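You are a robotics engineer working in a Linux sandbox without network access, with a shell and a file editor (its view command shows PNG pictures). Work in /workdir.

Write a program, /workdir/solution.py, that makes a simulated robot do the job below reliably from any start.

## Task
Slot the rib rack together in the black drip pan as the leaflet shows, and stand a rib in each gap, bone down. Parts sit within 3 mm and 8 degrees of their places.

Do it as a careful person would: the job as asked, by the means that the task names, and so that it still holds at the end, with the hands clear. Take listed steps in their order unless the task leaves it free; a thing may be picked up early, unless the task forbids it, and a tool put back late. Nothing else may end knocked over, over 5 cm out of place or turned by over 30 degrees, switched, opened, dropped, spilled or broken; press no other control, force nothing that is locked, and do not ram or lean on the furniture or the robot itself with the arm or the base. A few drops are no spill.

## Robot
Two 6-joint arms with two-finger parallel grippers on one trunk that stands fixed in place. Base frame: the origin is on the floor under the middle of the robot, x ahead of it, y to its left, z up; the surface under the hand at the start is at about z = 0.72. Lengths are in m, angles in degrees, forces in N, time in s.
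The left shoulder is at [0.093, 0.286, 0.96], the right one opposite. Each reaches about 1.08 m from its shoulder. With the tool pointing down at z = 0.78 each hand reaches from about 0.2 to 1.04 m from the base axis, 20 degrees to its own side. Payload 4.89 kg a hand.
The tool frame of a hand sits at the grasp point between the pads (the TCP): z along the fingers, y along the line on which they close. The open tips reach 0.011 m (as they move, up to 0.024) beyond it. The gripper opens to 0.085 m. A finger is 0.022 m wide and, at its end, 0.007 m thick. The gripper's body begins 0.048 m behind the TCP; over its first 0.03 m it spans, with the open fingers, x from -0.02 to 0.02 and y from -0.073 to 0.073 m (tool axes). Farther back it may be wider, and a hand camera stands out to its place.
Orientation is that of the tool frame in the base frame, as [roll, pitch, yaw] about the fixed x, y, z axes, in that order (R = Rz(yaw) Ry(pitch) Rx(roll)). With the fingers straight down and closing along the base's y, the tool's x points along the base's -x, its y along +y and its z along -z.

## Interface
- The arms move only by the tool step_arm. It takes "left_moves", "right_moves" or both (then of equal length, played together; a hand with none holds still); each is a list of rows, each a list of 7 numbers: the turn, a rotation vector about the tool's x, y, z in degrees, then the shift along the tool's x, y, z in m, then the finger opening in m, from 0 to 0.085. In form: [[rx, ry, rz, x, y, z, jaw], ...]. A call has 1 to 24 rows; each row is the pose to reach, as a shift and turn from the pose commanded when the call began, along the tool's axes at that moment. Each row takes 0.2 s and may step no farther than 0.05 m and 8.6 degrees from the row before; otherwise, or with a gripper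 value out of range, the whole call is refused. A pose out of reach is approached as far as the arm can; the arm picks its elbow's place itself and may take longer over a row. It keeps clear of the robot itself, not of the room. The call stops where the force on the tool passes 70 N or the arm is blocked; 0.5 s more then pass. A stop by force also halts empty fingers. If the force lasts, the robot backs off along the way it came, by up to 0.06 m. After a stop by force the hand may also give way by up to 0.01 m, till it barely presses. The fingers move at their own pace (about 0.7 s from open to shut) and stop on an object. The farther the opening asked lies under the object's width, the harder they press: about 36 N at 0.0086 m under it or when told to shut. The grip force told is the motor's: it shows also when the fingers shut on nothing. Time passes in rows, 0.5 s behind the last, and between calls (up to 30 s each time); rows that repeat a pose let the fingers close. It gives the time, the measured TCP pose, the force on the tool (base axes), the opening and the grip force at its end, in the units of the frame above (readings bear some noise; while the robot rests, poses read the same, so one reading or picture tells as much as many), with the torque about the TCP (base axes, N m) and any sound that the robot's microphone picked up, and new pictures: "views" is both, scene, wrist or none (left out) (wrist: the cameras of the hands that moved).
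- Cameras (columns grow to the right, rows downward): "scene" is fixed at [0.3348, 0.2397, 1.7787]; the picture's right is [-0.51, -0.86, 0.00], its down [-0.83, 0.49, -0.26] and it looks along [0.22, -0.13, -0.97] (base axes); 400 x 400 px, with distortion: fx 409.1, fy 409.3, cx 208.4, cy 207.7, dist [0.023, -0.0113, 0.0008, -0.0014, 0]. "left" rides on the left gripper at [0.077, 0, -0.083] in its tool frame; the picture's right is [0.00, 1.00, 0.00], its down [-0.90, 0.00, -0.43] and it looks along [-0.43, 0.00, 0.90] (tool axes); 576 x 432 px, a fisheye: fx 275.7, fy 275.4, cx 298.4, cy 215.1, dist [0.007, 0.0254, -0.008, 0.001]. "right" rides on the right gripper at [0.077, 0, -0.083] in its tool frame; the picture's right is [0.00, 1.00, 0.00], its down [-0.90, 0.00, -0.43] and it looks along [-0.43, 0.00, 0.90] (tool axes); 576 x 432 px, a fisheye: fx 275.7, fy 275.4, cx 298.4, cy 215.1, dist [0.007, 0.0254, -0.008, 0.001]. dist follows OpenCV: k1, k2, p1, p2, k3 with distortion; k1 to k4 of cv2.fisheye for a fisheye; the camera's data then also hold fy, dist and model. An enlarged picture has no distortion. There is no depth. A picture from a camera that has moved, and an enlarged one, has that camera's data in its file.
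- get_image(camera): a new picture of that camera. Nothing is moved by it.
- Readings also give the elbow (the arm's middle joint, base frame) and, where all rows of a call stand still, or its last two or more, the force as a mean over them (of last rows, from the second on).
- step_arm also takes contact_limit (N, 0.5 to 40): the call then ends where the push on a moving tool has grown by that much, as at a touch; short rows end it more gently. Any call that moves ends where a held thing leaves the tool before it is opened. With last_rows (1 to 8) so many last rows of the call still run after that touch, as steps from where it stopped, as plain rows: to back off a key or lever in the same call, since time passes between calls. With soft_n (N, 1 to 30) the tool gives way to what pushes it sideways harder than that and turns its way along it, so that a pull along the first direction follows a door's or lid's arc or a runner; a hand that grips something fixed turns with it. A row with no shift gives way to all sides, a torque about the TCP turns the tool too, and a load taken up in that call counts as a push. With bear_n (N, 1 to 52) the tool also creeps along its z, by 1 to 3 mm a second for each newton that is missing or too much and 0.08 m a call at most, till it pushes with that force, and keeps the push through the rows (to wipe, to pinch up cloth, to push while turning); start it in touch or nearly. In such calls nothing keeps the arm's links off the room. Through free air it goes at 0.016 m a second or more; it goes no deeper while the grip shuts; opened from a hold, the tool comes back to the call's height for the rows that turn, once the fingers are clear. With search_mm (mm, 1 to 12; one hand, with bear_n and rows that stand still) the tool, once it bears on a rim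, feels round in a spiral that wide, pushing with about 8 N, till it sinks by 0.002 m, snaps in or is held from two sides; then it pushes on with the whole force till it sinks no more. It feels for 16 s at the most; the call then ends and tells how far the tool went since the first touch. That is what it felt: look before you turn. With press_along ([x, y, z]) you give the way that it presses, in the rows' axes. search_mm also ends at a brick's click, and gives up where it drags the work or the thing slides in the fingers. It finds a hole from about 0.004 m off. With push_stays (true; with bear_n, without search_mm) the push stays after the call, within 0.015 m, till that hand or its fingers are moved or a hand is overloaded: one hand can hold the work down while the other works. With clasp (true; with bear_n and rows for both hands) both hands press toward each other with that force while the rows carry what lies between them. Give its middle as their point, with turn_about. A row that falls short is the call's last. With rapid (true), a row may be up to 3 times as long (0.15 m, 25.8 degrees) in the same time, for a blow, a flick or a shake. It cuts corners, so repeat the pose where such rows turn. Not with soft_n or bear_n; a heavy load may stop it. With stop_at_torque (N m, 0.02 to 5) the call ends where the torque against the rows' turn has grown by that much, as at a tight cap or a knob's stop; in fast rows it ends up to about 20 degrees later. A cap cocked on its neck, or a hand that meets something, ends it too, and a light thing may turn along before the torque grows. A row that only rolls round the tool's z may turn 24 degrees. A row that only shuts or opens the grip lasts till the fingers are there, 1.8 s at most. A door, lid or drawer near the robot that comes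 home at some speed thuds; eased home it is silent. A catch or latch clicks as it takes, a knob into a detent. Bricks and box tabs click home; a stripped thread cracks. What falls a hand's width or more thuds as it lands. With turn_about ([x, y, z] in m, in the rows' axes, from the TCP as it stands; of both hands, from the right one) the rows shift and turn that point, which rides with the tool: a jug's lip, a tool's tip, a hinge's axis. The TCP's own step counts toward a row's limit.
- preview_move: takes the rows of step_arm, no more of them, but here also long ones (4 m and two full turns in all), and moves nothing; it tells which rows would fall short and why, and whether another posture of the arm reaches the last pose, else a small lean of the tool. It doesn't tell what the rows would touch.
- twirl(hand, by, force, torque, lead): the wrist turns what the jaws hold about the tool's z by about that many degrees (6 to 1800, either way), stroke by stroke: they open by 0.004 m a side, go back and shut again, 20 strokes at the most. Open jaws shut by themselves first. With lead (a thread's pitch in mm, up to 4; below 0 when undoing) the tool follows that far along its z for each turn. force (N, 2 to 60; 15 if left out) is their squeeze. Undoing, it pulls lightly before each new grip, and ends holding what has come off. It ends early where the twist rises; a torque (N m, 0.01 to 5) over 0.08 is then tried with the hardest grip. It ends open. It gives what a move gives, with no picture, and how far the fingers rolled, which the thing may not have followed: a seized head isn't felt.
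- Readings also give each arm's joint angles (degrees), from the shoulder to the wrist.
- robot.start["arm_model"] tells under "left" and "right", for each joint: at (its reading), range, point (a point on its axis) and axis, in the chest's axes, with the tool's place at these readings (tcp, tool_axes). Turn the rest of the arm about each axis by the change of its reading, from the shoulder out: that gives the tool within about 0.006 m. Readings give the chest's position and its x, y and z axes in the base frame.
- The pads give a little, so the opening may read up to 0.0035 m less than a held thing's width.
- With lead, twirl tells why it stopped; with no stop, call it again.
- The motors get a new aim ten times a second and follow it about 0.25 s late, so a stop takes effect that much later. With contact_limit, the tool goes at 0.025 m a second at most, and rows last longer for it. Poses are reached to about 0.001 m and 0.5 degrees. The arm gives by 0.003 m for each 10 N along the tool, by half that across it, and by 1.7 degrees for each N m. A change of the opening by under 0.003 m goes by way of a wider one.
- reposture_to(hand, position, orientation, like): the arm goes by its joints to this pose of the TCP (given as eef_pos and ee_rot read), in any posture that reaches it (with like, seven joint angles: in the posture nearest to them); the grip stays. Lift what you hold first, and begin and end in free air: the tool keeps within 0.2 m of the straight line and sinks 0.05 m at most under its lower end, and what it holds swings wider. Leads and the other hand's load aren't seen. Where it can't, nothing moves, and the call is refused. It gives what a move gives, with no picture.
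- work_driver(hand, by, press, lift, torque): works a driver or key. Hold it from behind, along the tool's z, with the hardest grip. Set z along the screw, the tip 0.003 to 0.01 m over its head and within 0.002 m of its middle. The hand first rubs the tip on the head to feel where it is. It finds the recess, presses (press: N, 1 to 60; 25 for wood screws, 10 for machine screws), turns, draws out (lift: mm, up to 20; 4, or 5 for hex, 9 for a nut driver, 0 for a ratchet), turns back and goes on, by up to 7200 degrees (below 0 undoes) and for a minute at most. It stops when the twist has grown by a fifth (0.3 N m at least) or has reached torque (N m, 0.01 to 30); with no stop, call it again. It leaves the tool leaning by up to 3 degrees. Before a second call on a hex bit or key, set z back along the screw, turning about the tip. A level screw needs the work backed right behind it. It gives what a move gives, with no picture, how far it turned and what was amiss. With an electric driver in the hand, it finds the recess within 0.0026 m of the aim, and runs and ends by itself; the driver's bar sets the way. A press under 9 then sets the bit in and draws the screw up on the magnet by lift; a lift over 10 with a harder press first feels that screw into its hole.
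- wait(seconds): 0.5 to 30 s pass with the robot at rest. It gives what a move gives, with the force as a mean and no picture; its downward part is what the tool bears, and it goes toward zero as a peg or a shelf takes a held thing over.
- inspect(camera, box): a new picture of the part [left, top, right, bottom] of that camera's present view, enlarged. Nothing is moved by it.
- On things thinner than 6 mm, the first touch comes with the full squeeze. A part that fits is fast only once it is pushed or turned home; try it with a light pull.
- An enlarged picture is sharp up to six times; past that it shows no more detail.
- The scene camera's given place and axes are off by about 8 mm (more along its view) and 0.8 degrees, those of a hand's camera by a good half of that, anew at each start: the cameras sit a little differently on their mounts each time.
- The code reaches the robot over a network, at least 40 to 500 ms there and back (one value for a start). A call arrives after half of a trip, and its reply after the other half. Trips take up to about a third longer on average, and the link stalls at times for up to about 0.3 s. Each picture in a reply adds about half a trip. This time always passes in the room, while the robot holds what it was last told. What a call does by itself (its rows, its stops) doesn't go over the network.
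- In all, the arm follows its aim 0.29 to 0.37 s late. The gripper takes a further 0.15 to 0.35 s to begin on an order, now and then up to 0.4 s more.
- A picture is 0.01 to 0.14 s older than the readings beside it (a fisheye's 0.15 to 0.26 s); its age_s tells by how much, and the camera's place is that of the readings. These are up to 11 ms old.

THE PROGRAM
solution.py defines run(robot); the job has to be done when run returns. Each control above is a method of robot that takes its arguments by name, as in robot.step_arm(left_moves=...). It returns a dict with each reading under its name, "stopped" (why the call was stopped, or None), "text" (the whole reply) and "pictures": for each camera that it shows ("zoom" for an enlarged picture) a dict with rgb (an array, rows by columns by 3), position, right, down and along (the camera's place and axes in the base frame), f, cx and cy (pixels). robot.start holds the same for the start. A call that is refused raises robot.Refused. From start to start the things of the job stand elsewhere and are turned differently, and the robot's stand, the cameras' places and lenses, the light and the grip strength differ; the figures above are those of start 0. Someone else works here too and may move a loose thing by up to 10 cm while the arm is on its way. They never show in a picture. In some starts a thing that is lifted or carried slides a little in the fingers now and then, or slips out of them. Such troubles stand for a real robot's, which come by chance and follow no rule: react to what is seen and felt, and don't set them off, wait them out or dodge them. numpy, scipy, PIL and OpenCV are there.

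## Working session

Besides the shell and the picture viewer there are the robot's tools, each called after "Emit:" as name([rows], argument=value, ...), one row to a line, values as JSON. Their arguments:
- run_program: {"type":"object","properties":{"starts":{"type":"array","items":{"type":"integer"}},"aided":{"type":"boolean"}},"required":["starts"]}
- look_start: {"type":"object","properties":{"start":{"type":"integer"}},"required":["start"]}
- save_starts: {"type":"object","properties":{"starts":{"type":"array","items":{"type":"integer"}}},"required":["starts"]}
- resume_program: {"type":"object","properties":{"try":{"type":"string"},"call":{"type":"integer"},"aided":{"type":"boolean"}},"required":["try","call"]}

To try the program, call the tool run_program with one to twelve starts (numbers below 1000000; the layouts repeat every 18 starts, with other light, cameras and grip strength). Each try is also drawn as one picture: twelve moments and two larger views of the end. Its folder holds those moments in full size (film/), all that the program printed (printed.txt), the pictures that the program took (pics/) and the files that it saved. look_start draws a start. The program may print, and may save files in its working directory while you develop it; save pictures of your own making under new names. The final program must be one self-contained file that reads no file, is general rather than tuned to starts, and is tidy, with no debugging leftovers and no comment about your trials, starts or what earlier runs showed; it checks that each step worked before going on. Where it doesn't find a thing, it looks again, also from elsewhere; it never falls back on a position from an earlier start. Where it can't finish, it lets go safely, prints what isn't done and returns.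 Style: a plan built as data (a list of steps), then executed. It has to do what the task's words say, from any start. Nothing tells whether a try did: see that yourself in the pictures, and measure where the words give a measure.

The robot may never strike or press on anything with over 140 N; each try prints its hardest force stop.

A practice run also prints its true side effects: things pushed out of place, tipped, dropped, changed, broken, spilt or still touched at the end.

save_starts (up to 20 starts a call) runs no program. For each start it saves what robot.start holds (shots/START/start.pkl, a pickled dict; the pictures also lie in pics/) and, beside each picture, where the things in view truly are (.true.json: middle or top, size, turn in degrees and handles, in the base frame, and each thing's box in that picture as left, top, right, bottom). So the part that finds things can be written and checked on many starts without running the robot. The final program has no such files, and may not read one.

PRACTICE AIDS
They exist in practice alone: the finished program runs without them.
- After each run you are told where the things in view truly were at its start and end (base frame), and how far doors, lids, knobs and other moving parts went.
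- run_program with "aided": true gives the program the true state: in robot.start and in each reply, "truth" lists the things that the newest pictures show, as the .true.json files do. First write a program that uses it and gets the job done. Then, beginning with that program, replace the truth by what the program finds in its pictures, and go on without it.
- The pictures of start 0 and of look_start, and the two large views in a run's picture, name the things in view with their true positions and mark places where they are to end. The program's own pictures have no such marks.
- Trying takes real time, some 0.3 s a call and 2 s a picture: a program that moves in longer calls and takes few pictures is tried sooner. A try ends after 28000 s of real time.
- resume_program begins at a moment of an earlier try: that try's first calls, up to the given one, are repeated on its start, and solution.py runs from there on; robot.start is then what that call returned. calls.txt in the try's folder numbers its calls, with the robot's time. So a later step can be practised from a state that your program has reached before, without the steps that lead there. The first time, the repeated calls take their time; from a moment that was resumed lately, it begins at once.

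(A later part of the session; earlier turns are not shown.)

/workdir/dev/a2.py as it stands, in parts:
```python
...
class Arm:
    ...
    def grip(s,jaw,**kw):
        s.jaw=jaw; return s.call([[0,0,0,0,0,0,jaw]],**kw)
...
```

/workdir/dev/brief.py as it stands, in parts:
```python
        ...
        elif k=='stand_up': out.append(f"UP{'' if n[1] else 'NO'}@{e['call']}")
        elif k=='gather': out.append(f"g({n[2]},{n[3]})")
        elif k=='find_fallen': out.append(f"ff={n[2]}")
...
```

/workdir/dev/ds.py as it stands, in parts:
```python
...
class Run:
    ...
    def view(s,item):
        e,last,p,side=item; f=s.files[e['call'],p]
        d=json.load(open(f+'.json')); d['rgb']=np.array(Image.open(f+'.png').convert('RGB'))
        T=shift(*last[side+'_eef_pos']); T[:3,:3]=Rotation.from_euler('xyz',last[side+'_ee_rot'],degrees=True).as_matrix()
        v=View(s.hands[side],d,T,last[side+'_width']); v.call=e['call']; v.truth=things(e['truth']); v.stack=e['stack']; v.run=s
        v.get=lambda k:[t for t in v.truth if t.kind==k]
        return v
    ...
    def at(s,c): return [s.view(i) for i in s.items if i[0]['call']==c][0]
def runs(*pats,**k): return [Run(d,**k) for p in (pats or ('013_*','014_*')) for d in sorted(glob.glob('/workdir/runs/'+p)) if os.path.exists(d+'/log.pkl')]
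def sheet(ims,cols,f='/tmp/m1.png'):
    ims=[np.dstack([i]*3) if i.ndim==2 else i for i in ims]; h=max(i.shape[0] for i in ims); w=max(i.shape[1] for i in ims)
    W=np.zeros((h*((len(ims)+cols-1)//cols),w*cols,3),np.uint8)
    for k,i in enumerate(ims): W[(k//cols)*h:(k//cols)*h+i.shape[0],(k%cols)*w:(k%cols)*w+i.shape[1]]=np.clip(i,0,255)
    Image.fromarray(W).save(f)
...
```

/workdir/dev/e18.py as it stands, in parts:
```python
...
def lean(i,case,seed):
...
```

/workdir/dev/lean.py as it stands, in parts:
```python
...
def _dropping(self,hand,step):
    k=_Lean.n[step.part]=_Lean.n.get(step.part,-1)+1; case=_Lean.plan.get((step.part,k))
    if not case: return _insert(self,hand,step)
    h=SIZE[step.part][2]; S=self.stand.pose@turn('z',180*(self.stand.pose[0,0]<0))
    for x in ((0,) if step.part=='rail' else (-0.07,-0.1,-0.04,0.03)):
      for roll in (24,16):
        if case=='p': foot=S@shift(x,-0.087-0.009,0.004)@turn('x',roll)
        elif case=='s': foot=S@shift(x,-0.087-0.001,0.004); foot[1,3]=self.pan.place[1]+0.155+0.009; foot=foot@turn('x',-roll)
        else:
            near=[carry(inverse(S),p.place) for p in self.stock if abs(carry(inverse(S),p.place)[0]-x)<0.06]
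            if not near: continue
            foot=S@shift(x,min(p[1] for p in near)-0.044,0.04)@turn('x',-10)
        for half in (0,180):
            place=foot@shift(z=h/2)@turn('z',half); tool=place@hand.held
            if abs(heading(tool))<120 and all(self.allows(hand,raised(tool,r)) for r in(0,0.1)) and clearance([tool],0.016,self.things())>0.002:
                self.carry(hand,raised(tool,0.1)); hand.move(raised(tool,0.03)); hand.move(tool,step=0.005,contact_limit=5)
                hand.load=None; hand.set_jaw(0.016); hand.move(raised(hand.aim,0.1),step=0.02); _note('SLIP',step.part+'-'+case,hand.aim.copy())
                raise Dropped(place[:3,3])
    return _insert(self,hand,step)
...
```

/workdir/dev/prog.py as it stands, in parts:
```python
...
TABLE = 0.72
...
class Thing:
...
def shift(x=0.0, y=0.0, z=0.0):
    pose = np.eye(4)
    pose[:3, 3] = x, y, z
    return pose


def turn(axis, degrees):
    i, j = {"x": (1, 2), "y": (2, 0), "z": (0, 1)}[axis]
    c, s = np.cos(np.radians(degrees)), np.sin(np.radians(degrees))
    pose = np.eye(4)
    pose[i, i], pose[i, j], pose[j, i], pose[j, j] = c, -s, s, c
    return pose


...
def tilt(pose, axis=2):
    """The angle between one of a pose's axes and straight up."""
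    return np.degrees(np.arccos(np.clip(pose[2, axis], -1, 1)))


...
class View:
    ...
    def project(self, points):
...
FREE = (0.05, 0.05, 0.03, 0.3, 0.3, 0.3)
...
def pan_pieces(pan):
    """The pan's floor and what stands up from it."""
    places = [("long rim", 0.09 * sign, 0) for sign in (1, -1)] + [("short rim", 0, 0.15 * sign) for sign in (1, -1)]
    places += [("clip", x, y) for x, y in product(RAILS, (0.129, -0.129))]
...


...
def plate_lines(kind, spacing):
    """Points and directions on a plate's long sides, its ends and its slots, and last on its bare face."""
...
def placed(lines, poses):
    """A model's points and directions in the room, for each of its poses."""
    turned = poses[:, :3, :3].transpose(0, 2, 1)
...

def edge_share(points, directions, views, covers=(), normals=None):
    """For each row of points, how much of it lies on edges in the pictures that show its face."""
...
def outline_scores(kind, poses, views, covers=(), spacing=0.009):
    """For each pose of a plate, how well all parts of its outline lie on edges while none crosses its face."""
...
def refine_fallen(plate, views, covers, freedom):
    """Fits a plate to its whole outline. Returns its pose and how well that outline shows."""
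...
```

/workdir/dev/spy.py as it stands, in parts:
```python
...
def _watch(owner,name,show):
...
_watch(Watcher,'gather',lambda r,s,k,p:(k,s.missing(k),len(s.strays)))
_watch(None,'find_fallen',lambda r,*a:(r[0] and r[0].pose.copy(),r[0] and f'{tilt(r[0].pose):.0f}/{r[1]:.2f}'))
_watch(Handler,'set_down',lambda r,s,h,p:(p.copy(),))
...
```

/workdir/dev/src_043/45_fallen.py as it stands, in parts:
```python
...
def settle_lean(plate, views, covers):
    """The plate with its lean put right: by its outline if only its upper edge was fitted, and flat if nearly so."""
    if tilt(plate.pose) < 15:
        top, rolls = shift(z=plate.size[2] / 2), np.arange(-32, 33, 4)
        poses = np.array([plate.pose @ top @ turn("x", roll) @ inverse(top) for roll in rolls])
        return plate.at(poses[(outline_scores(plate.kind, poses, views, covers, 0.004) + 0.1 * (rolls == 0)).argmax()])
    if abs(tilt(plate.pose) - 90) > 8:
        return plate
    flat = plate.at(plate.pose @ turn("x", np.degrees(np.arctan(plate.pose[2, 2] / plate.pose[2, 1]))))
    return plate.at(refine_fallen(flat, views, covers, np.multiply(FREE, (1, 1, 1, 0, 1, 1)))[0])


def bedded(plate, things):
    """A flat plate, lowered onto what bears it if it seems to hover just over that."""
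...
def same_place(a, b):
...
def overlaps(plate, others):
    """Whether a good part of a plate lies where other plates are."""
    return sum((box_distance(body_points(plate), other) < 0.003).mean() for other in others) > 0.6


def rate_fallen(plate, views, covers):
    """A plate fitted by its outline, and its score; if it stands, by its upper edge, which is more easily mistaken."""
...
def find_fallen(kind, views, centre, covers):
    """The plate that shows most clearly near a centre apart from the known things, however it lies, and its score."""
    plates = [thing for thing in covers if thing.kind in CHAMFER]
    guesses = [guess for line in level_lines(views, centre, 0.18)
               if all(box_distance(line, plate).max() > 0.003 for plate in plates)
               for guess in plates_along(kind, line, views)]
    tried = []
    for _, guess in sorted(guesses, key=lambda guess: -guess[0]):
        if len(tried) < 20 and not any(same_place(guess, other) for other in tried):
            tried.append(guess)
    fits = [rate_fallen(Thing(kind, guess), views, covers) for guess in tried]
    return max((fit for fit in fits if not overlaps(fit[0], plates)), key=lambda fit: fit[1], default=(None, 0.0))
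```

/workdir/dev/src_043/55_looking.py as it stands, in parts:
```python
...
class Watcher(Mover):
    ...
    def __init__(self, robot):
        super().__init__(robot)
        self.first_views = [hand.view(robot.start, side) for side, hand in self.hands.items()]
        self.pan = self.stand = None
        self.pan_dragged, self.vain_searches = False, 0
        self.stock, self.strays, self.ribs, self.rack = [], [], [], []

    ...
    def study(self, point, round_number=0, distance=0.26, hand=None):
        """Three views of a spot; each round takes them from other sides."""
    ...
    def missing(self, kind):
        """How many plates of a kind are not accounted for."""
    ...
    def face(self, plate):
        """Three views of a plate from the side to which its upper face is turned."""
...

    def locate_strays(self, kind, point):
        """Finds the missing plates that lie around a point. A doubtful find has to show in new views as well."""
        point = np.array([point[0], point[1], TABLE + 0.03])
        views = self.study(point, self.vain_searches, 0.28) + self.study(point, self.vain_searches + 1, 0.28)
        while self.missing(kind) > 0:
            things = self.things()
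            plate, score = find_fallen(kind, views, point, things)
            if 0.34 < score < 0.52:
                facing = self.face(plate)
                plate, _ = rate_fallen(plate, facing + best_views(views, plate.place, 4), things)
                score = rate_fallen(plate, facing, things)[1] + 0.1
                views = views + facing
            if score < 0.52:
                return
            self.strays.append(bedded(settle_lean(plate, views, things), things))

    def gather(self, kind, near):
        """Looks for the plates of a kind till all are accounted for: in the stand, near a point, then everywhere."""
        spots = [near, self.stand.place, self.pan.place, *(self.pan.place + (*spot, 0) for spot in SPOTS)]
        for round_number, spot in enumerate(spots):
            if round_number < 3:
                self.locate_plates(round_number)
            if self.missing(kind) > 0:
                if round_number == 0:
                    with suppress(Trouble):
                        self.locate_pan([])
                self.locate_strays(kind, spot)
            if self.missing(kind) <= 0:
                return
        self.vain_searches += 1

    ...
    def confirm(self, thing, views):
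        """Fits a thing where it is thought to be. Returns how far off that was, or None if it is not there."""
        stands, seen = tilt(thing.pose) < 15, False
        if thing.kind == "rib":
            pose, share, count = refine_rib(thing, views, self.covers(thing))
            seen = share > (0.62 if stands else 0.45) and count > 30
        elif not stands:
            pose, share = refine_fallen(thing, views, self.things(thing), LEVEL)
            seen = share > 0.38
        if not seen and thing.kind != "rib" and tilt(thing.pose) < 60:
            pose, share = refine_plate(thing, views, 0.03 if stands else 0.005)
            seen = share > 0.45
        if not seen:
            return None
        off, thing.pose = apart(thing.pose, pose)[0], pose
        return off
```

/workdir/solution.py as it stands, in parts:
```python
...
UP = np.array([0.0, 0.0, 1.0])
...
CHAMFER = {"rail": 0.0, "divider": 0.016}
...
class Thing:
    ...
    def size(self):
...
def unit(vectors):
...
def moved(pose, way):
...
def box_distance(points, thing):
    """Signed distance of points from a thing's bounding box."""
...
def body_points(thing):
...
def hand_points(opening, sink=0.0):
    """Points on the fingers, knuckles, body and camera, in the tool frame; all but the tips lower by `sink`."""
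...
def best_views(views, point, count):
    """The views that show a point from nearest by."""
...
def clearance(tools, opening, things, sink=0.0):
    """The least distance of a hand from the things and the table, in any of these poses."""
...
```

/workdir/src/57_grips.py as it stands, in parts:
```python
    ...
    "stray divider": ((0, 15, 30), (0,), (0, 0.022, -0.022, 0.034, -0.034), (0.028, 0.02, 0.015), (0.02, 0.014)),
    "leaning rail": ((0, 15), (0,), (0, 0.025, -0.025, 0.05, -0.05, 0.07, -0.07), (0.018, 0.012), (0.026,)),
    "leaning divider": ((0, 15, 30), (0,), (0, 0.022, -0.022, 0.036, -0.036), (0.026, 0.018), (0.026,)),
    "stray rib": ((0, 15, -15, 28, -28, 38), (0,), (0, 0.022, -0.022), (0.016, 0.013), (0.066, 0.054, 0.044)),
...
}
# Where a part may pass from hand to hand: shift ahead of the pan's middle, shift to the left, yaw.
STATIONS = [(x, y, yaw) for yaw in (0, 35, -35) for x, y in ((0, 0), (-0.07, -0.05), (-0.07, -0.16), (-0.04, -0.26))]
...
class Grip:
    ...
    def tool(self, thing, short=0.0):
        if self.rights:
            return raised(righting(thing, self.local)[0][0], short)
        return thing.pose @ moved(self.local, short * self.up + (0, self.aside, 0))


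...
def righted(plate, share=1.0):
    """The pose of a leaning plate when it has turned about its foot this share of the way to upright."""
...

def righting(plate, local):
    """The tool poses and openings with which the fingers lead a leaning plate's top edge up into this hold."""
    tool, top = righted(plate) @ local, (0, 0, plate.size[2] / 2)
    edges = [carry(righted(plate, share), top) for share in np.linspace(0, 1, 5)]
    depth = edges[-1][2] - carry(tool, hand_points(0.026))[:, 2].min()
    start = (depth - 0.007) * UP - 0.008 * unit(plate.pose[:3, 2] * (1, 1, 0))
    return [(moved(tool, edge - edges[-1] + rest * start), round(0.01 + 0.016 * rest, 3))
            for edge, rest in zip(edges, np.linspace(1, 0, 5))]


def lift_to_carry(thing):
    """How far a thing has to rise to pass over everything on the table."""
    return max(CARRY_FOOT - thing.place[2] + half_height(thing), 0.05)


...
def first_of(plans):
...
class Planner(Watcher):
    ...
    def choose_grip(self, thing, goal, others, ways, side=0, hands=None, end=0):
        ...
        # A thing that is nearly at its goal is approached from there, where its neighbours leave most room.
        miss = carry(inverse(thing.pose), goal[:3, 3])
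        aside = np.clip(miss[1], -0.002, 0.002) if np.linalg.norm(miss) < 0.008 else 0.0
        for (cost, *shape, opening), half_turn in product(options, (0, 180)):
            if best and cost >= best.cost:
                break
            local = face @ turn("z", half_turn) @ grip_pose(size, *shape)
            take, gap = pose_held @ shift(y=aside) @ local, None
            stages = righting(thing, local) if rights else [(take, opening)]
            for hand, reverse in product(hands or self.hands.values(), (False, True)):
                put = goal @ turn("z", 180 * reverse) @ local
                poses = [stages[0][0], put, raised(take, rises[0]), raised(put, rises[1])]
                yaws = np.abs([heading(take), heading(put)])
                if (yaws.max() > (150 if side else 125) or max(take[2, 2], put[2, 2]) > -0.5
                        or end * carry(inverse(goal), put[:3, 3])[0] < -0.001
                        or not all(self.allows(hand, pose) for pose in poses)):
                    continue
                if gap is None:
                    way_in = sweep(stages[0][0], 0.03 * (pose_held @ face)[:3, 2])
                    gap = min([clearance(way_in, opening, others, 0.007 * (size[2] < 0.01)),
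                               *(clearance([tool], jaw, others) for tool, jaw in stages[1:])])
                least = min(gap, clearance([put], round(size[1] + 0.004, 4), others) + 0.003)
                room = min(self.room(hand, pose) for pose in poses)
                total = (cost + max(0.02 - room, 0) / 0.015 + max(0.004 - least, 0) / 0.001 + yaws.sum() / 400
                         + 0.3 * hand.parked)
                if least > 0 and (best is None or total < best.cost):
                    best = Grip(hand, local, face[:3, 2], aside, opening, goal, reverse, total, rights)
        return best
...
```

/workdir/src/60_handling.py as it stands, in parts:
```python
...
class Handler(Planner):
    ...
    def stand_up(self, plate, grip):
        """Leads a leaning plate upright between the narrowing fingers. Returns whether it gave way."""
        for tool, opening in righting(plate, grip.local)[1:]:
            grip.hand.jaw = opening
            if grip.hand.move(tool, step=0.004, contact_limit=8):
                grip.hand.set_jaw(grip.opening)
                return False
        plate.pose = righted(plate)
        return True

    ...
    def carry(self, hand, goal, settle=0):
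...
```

```bash
cd /workdir/dev; cat ds.py | head -60; python3 n1.py 044_start267 122 260 rail | cut -c1-200 | head -40; ls ../runs/044_start267/pics | sed -n 150,200p | tr '\n' ' '
```

```text
import sys,os,json,glob,pickle,importlib,time
sys.path.insert(0,'/workdir/dev')
import subprocess
parts=[open(f).read().rstrip('\n') for f in sorted(glob.glob('/workdir/src/[0-9]*.py'))]
open('/workdir/dev/prog.py','w').write('\n\n\n'.join(parts)+'\n')
from prog import *
import prog
from PIL import Image
np.set_printoptions(suppress=True,precision=2,linewidth=200)
K={'long slotted rail':'rail','divider plate':'divider','rubbed beef rib':'rib','black drip pan':'pan','grooved plate stand':'stand'}
class H:
    def __init__(s,side): s.side=side; s.mount=np.eye(4); s.load=None
def things(T):
    out=[]
    for t in T:
        if t['name'] not in K: continue
        k=K[t['name']]; x=Thing(k,shift(*t['centre'])@turn('z',(t['yaw']+(90 if k in('pan','stand') else 0)+90)%180-90)); x.tilt=t['tilt']; out.append(x)
    return out
class Run:
    def __init__(s,name,cal=True):
        s.dir=glob.glob(f'/workdir/runs/{name}')[0] if not name.startswith('/') else name; s.name=os.path.basename(s.dir)
        s.log=pickle.load(open(s.dir+'/log.pkl','rb')); s.hands={k:H(k) for k in('left','right')}; s.items=[]; last=None
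        for e in s.log:
            if 'note' in e: continue
            if 'left_eef_pos' in e: last=e
            for p in e['pics']:
                side=p if p!='zoom' else e['kw']['camera']
                if side in s.hands: s.items.append((e,last,p,side))
        s.files={}
        for p in('left','right','zoom'):
            fs=sorted(glob.glob(f'{s.dir}/pics/*_{p}.png'),key=lambda f:int(os.path.basename(f).split('_')[0])); its=[i for i in s.items if i[2]==p]
            if len(fs)!=len(its): print('count',s.name,p,len(fs),len(its))
            for f,i in zip(fs,its): s.files[i[0]['call'],p]=f[:-4]
        s.items=[i for i in s.items if (i[0]['call'],i[2]) in s.files]
        f=s.dir+'/mount.pkl'
        if cal and os.path.exists(f):
            for k,m in pickle.load(open(f,'rb')).items(): s.hands[k].mount=m
    def view(s,item):
        e,last,p,side=item; f=s.files[e['call'],p]
        d=json.load(open(f+'.json')); d['rgb']=np.array(Image.open(f+'.png').convert('RGB'))
        T=shift(*last[side+'_eef_pos']); T[:3,:3]=Rotation.from_euler('xyz',last[side+'_ee_rot'],degrees=True).as_matrix()
        v=View(s.hands[side],d,T,last[side+'_width']); v.call=e['call']; v.truth=things(e['truth']); v.stack=e['stack']; v.run=s
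        v.get=lambda k:[t for t in v.truth if t.kind==k]
        return v
    def views(s,*words,no=()): return [s.view(i) for i in s.items if all(w in i[0]['stack'] for w in words) and not any(w in i[0]['stack'] for w in no)]
    def start(s): return [s.view(i) for i in s.items if i[0]['call']==0]
    def at(s,c): return [s.view(i) for i in s.items if i[0]['call']==c][0]
def runs(*pats,**k): return [Run(d,**k) for p in (pats or ('013_*','014_*')) for d in sorted(glob.glob('/workdir/runs/'+p)) if os.path.exists(d+'/log.pkl')]
def sheet(ims,cols,f='/tmp/m1.png'):
    ims=[np.dstack([i]*3) if i.ndim==2 else i for i in ims]; h=max(i.shape[0] for i in ims); w=max(i.shape[1] for i in ims)
    W=np.zeros((h*((len(ims)+cols-1)//cols),w*cols,3),np.uint8)
    for k,i in enumerate(ims): W[(k//cols)*h:(k//cols)*h+i.shape[0],(k%cols)*w:(k%cols)*w+i.shape[1]]=np.clip(i,0,255)
    Image.fromarray(W).save(f)
def shot(i):
    from reach import truth
    st=pickle.load(open(f'/workdir/shots/{i}/start.pkl','rb')); out=[]
    for side in('left','right'):
        T=shift(*st[side+'_eef_pos']); T[:3,:3]=Rotation.from_euler('xyz',st[side+'_ee_rot'],degrees=True).as_matrix()
        v=View(H(side),st['pictures'][side],T,0.085); v.truth=things([t for t in truth(i) if 'centre' in t]); v.get=lambda k,v=v:[t for t in v.truth if t.kind==k]; out.append(v)
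    return out
122 truth ((-0.008, 0.169, 0.014), 0.0, 42)
      take raised Dropped()
      locate_plates [-0.0059  0.2653  0.0105]t0 ddddd
      find_fallen [0.0277 0.0056 0.0342]t0 0/0.31
      locate_plates [-0.0061  0.2649  0.0105]t0 ddddd
      find_fallen [-0.0068  0.1671  0.0137]t37 37/0.28
      locate_plates [-0.0065  0.2644  0.0105]t0 ddddd
      find_fallen [0.0279 0.0006 0.0351]t0 0/0.37
      find_fallen [-0.0664 -0.3628  0.0426]t84 84/0.37
      find_fallen [-0.0052 -0.1772  0.0159]t79 79/0.31
      find_fallen [-0.0223 -0.1526  0.0434]t49 49/0.33
      find_fallen [0.0249 0.0011 0.0308]t1 1/0.38
212_left.png 214_left.json 214_left.png 217_left.json 217_left.png 219_left.json 219_left.png 221_left.json 221_left.png 224_right.json 224_right.png 226_right.json 226_right.png 228_right.json 228_right.png 230_right.json 230_right.png 233_right.json 233_right.png 235_right.json 235_right.png 238_right.json 238_right.png 240_right.json 240_right.png 242_right.json 242_right.png 244_right.json 244_right.png 246_right.json 246_right.png 248_right.json 248_right.png 250_right.json 250_right.png 252_right.json 252_right.png 254_right.json 254_right.png 258_left.json 258_left.png 260_left.json 260_left.png 262_left.json 262_left.png 264_left.json 264_left.png 266_left.json 266_left.png 268_left.json 268_left.png 
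```

```bash
cd /workdir/dev; cat > e19.py <<'E'
from ds import *
r=runs('044_start267')[0]
V=[v for v in (r.view(i) for i in r.items if 122<i[0]['call']<170 and 'locate_strays' in i[0]['stack'])]
print([v.call for v in V])
pan=np.array([0.71,0.043,0.72]); c=pan+(-0.008,0.169,0.014)
ims=[]
for v in V[:12]:
    uv=v.project(np.array([c]))[0][0] if isinstance(v.project(np.array([c])),tuple) else v.project(np.array([c]))[0]
    im=np.array(Image.open(r.files[v.call,v.hand.side]+'.png').convert('RGB'))
    ims.append(im[:,80:500])
sheet(ims,4)
E
OMP_NUM_THREADS=1 python3 e19.py
```

```text
[136, 138, 140, 142, 144, 146, 154, 156, 158, 160, 162, 164]
```

View /tmp/m1.png

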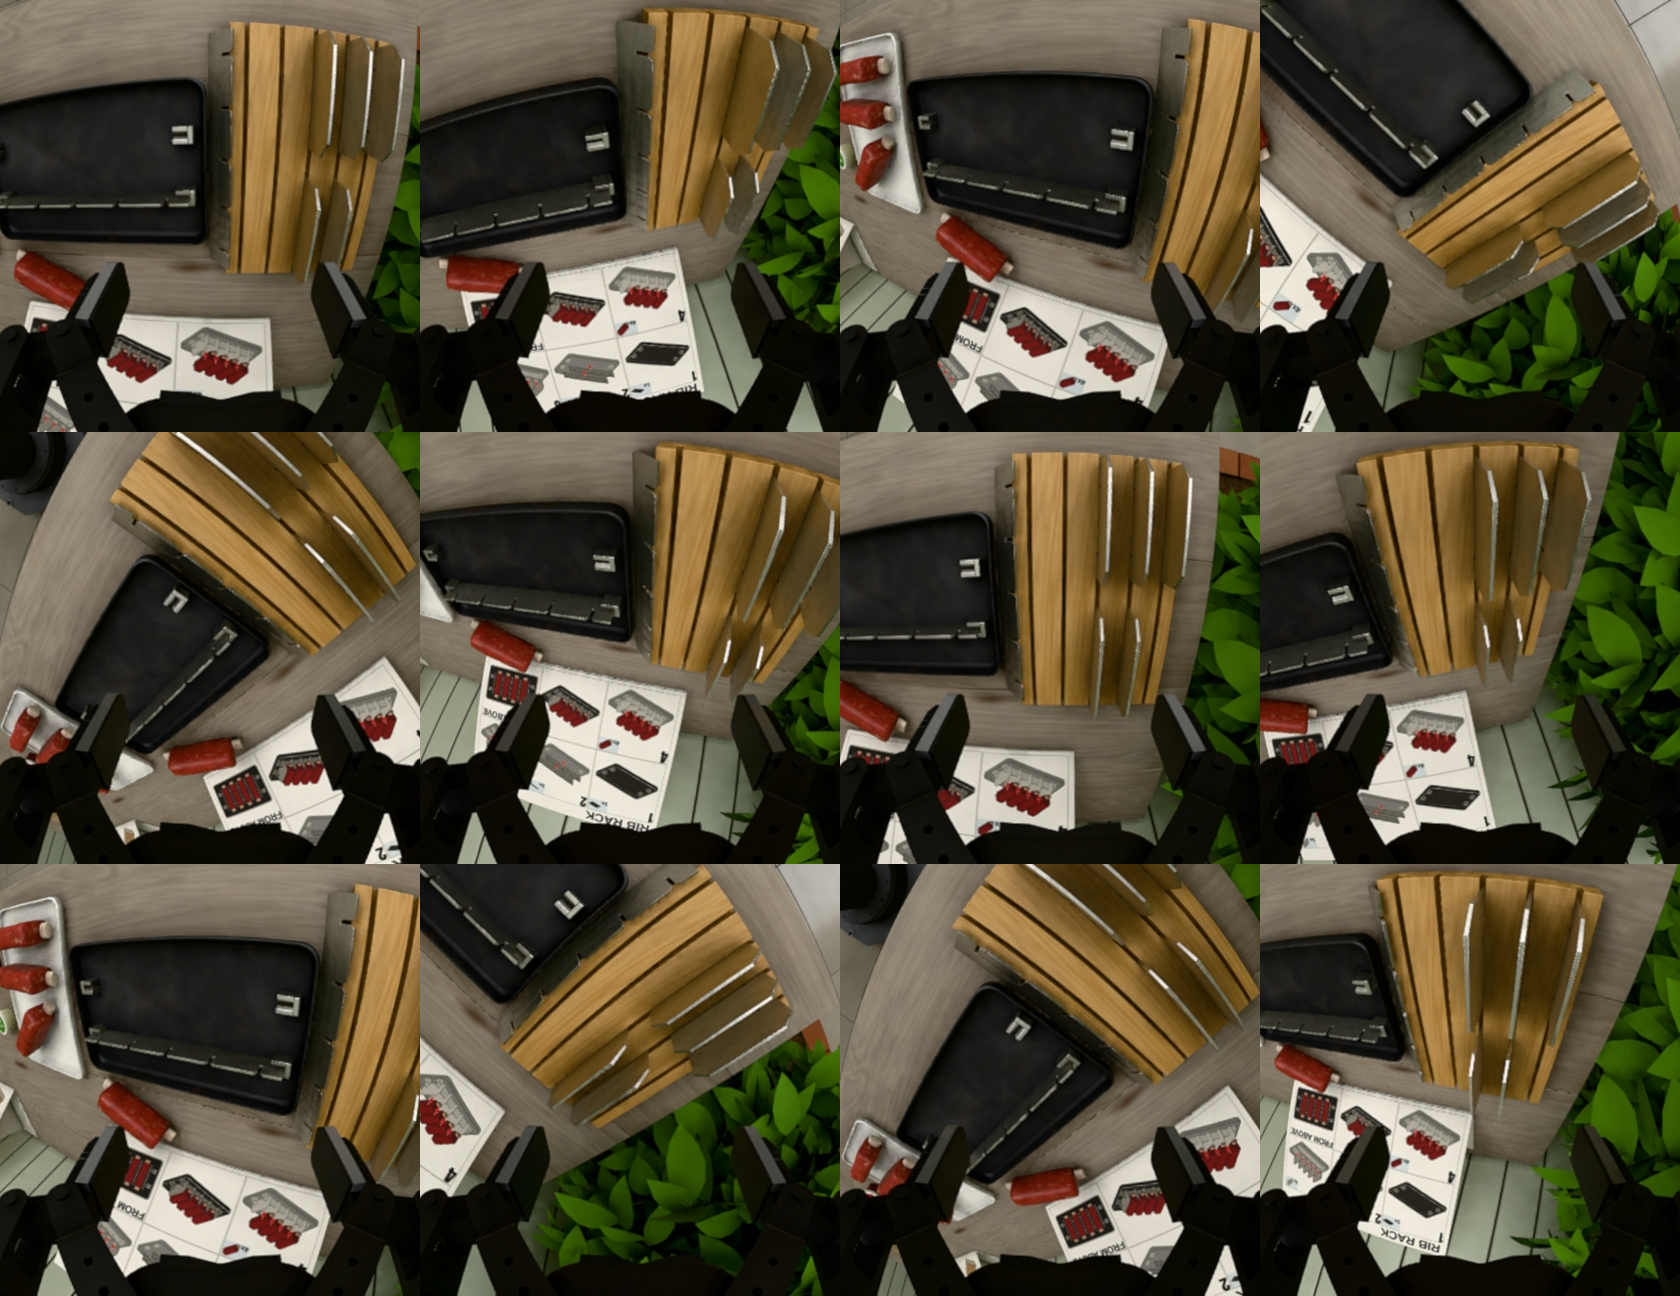

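```bash
cd /workdir/dev; sed -n 1,128p ../src/20_camera.py | grep -n "def edges" -A28; cat > e20.py <<'E'
from ds import *
def show(name,lo,hi,c,yaw,roll,kind='rail'):
    r=runs(name)[0]
    V=[v for v in (r.view(i) for i in r.items if lo<i[0]['call']<hi and 'locate_strays' in i[0]['stack'])]
    T=[t for v in V for t in v.truth]; pan=[t for t in T if t.kind=='pan'][0]; stand=[t for t in T if t.kind=='stand'][0]
    cov=[*pan_pieces(pan),stand]
    p=Thing(kind,shift(*(pan.place*[1,1,0]+[0,0,TABLE]+c))@turn('z',yaw)@turn('x',roll))
    for k in range(0,len(V),6):
        W=V[k:k+6]
        pose,s=refine_fallen(p,W,cov,FREE)
        for P in(p.pose,pose):
            parts=[edge_share(*placed(l,P[None]),W,cov,P[None][:,:3,1] if n>1 else None)[0] for n,l in enumerate(plate_lines(kind,0.004))]
            print(name,k,len(W),np.round(parts,2),round(outline_scores(kind,P[None],W,cov,0.004)[0],2),round(tilt(P)))
show('044_start267',122,170,(-0.008,0.169,0.014),0,-42)
show('043_start267',45,140,(-0.004,0.165,0.015),0,39)
show('044_start271',87,120,(0.004,0.175,0.014),5,44)
show('044_start271',136,190,(0.004,0.181,0.014),8,46)
E
OMP_NUM_THREADS=1 python3 e20.py
```

```text
109:    def edges(self, points, directions):
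110-        """How clearly the picture shows an edge through each point along its direction, and if the point is in view."""
111-        pixels = self.project(points)
112-        x, y = np.moveaxis(unit(self.project(points + 0.001 * directions) - pixels), -1, 0)
113-        xx, xy, yy = np.moveaxis(pixel_values(self.slopes, pixels), -1, 0)
114-        along = xx * x * x + 2 * xy * x * y + yy * y * y
115-        return np.tanh(np.sqrt(np.maximum(xx + yy - 6 * along, 0)) / 0.07), pixel_values(self.open_area, pixels)
116-
117-    def sample(self, image, points):
118-        """The values of an image of this view at places in the room."""
119-        return pixel_values(image, self.project(points))
120-
121-    def bearings(self, pixels):
122-        """Unit rays of a fisheye's pixels, in the camera's own axes."""
123-        side = (pixels - self.centre) / self.focal
124-        radius = np.maximum(np.linalg.norm(side, axis=-1, keepdims=True), 1e-9)
125-        angle = radius.copy()
126-        for _ in range(12):
127-            angle += radius - self.spread(angle)
128-        return np.concatenate([side / radius * np.sin(angle), np.cos(angle)], axis=-1)
044_start267 0 6 [0.69 0.55 0.27 0.42 0.4  0.23] 0.33 42
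044_start267 0 6 [0.61 0.5  0.35 0.43 0.51 0.24] 0.35 39
044_start267 6 6 [0.64 0.52 0.24 0.45 0.33 0.24] 0.29 42
044_start267 6 6 [0.59 0.46 0.24 0.48 0.42 0.26] 0.29 39
043_start267 0 6 [0.7  0.87 0.28 0.59 0.55 0.37] 0.38 39
043_start267 0 6 [0.72 0.89 0.22 0.56 0.46 0.37] 0.33 42
043_start267 6 6 [0.71 0.82 0.1  0.46 0.16 0.32] 0.18 39
043_start267 6 6 [0.76 0.79 0.14 0.44 0.14 0.31] 0.19 41
043_start267 12 6 [0.64 0.75 0.06 0.18 0.07 0.31] 0.06 39
043_start267 12 6 [0.67 0.71 0.06 0.18 0.07 0.32] 0.05 46
044_start271 0 6 [0.66 0.64 0.58 0.68 0.6  0.25] 0.51 44
044_start271 0 6 [0.67 0.67 0.54 0.69 0.56 0.25] 0.5 45
044_start271 6 3 [0.67 0.59 0.37 0.66 0.66 0.23] 0.46 44
044_start271 6 3 [0.65 0.63 0.38 0.67 0.71 0.25] 0.47 44
044_start271 0 6 [0.67 0.81 0.44 0.63 0.5  0.36] 0.41 46
044_start271 0 6 [0.65 0.85 0.42 0.63 0.58 0.4 ] 0.41 51
044_start271 6 6 [0.65 0.8  0.45 0.65 0.61 0.33] 0.46 46
044_start271 6 6 [0.66 0.83 0.46 0.68 0.74 0.37] 0.48 50
044_start271 12 5 [0.61 0.72 0.43 0.53 0.53 0.36] 0.38 46
044_start271 12 5 [0.62 0.81 0.43 0.58 0.58 0.38] 0.41 50
```

```bash
cd /workdir; python3 - <<'E'
def sub(f,a,b):
    s=open(f).read(); assert s.count(a)==1,(f,a,s.count(a)); open(f,'w').write(s.replace(a,b))
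G='src/57_grips.py'
sub(G,'''(0.018, 0.012), (0.026,)),''','''(0.018, 0.012), (0.026,)),''')
sub(G,'''(0, 0.022, -0.022, 0.036, -0.036), (0.026, 0.018), (0.026,)),''','''(0, 0.022, -0.022, 0.036, -0.036), (0.026, 0.02, 0.014), (0.036, 0.026)),''')
s=open(G).read(); a=s.index('def righting('); b=s.index('def lift_to_carry')
s=s[:a]+'''def righting(plate, local, opening):
    """The tool poses and openings with which one finger leads a leaning plate's top edge up into this hold."""
    tool, top, stages = righted(plate) @ local, (0, 0, plate.size[2] / 2), []
    edge, toward_foot = carry(righted(plate), top), -unit(plate.pose[:3, 2] * (1, 1, 0))
    depth = edge[2] - carry(tool, hand_points(opening))[:, 2].min()
    for share, gap, wide, shallow in RIGHTING:
        jaw = round(0.01 + wide * (opening - 0.01), 4)
        way = carry(righted(plate, share), top) - edge + (jaw / 2 - gap) * toward_foot + shallow * depth * UP
        stages.append((moved(tool, way), jaw))
    return stages


'''+s[b:]
open(G,'w').write(s)
sub(G,'''# Where a part may pass from hand to hand''','''# The stages of standing a leaning plate up: share of the turn, gap from the leading pad to the plate's top edge, and
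# how much wider and shallower than at the end the fingers are. The edge slides on the pad only once the plate is steep.
RIGHTING = ((0, 0.006, 1, 0.5), (0, 0.001, 1, 0.5), (0.17, 0.001, 1, 0.5), (0.33, 0.001, 1, 0.5), (0.5, 0.001, 0.7, 0.45),
            (0.75, 0.002, 0.3, 0.25), (1, 0.005, 0, 0))
# Where a part may pass from hand to hand''')
sub(G,'righting(thing, self.local)[0][0]','righting(thing, self.local, self.opening)[0][0]')
sub(G,'righting(thing, local) if rights','righting(thing, local, opening) if rights')
sub(G,'''clearance(way_in, opening, others, 0.007 * (size[2] < 0.01)),''','''clearance(way_in, opening, others + [thing] * rights, 0.007 * (size[2] < 0.01)),''')
H='src/60_handling.py'
sub(H,'righting(plate, grip.local)[1:]','righting(plate, grip.local, grip.opening)[1:]')
sub(H,'contact_limit=8):','contact_limit=12):')
F='src/45_fallen.py'
sub(F,'''    """Whether a good part of a plate lies where other plates are."""
    return sum((box_distance(body_points(plate), other) < 0.003).mean() for other in others) > 0.6
''','''    """Whether a good part of a plate lies where other plates are."""
    return sum((box_distance(body_points(plate), other) < 0.003).mean()
               for other in others if other.kind in CHAMFER) > 0.6
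''')
sub(F,'''    """The plate that shows most clearly near a centre apart from the known things, however it lies, and its score."""
''','''    """The plates that may lie near a centre apart from the known things, with their scores, the clearest first."""
''')
sub(F,'''    fits = [rate_fallen(Thing(kind, guess), views, covers) for guess in tried]
    return max((fit for fit in fits if not overlaps(fit[0], plates)), key=lambda fit: fit[1], default=(None, 0.0))''','''    fits, finds = [rate_fallen(Thing(kind, guess), views, covers) for guess in tried], []
    for plate, score in sorted(fits, key=lambda fit: -fit[1]):
        if not overlaps(plate, plates) and not any(same_place(plate.pose, other.pose) for other, _ in finds):
            finds.append((plate, score))
    return finds''')
sub(F,'np.arange(-32, 33, 4)','np.arange(-48, 49, 4)')
L='src/55_looking.py'
s=open(L).read(); a=s.index('    def locate_strays('); b=s.index('    def gather(self')
s=s[:a]+'''    def verified(self, plate, score, views):
        """The plate if it shows clearly, or else None. A doubtful find has to show in new views as well."""
        things, lenience = self.things(), 0.025 * self.vain_searches
        if 0.34 - lenience < score < 0.52:
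            facing = self.face(plate)
            plate, _ = rate_fallen(plate, facing + best_views(views, plate.place, 4), things)
            score = rate_fallen(plate, facing, things)[1] + 0.1 + lenience
            views = views + facing
        plate = bedded(settle_lean(plate, views, things), things)
        return plate if score >= 0.52 and not overlaps(plate, things) else None

    def locate_strays(self, kind, point):
        """Finds the missing plates that lie around a point, each time from other sides."""
        point = np.array([point[0], point[1], TABLE + 0.03])
        views = self.study(point, self.searches, 0.28) + self.study(point, self.searches + 1, 0.28)
        self.searches += 1
        while self.missing(kind) > 0:
            finds = find_fallen(kind, views, point, self.things())[:1 + self.vain_searches]
            plate = first_of(self.verified(plate, score, views) for plate, score in finds)
            if not plate:
                return
            self.strays.append(plate)

'''+s[b:]
open(L,'w').write(s)
sub(L,'''        self.pan_dragged, self.vain_searches = False, 0
''','''        self.pan_dragged, self.searches, self.vain_searches = False, 0, 0
''')
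sub(L,'''        if not seen:
            return None
        off, thing''','''        if not seen or thing.kind != "rib" and overlaps(thing.at(pose), self.things(thing)):
            return None
        off, thing''')
sub('dev/spy.py','''lambda r,*a:(r[0] and r[0].pose.copy(),r[0] and f'{tilt(r[0].pose):.0f}/{r[1]:.2f}'))''','''lambda r,*a:(r[0][0].pose.copy(),f'{tilt(r[0][0].pose):.0f}/{r[0][1]:.2f}') if r else (None,None))
_watch(Watcher,'verified',lambda r,s,p,sc,v:(p.pose.copy(),round(float(sc),2),r and r.pose.copy()))''')
E
cd dev; python3 build.py; cp good_039.txt ../solution.py; awk 'length>120{print FILENAME": "FNR}' ../src/*.py
cat > e21.py <<'E'
from ds import *
r=runs('043_start267')[0]
for e in r.log:
    if 'note' in e and e['note'][0]=='find_fallen' and tilt(e['note'][1])<15 and e['call']>100:
        V=[v for v in (r.view(i) for i in r.items if e['call']-13<i[0]['call']<=e['call'] and 'locate_strays' in i[0]['stack'])]
        T=[t for v in V for t in v.truth]; pan=[t for t in T if t.kind=='pan'][0]; stand=[t for t in T if t.kind=='stand'][0]
        p=Thing('rail',e['note'][1]); q=settle_lean(p,V,[*pan_pieces(pan),stand]); print(e['call'],len(V),(p.place-pan.place)*1000,tilt(q.pose))
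E
export OMP_NUM_THREADS=1 OPENBLAS_NUM_THREADS=1; python3 e21.py; timeout 400 python3 e18.py dp,ds > /tmp/lean1.txt; cut -c1-230 /tmp/lean1.txt | sed 's/\. / /g; s/  */ /g' | grep -v "tilt [0-9]* GRIP"
```

```text
2216 lines
../src/57_grips.py: 22
246 6 [ -3.23 150.69   3.64] 36.00087868214192
388 6 [-36.7  152.5    0.51] 39.998330902617134
532 6 [ -8.81 149.99   4.55] 36.104107810797046
(0, 'dp', 0) [0.044, 0.165] tilt 55 RIGHT l1.5 1s
(1, 'dp', 0) [0.097, 0.177] tilt 60 RIGHT l2.1 0s
(8, 'dp', 0) [-0.149, 0.174] tilt 62 RIGHT r1.0 0s
(12, 'dp', 0) [-0.005, 0.169] tilt 58 RIGHT l0.0 1s
(1, 'ds', 0) [0.087, 0.197] tilt 61 RIGHT l2.1 0s
(4, 'ds', 0) [0.074, 0.186] tilt 49 RIGHT r0.4 0s
(5, 'ds', 0) [0.049, 0.184] tilt 42 RIGHT r0.4 0s
(6, 'ds', 0) [0.111, 0.183] tilt 38 RIGHT l0.0 0s
(7, 'ds', 0) [0.082, 0.185] tilt 42 RIGHT l0.0 0s
(8, 'ds', 0) [-0.103, 0.196] tilt 61 RIGHT r2.0 0s
(10, 'ds', 0) [0.063, 0.186] tilt 48 RIGHT l0.0 0s
(11, 'ds', 0) [-0.047, 0.185] tilt 51 RIGHT r0.0 0s
(12, 'ds', 0) [-0.054, 0.189] tilt 63 RIGHT r2.3 0s
(14, 'ds', 0) [0.058, 0.188] tilt 32 RIGHT l0.0 0s
(15, 'ds', 0) [0.092, 0.181] tilt 42 RIGHT l0.0 0s
(16, 'ds', 0) [0.086, 0.187] tilt 52 RIGHT l0.0 0s
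(17, 'ds', 0) [0.084, 0.189] tilt 52 RIGHT l0.0 0s
```

```bash
cd /workdir; python3 - <<'E'
def sub(f,a,b):
    s=open(f).read(); assert s.count(a)==1,(f,a,s.count(a)); open(f,'w').write(s.replace(a,b))
sub('src/57_grips.py','''(0.33, 0.001, 1, 0.5), (0.5, 0.001, 0.7, 0.45),
            (0.75''','''(0.33, 0.001, 1, 0.5),
            (0.5, 0.001, 0.7, 0.45), (0.75''')
sub('dev/lean.py',"-0.044,0.04)@turn('x',-10)","-0.028,0.013)@turn('x',-8)")
sub('dev/brief.py',"elif k=='gather'","elif k=='verified' and n[2]>0.25: out.append('ok' if n[3] is not None else 'no')\n        elif k=='gather'")
E
cd dev; python3 build.py spy lean
```

```text
2309 lines
```

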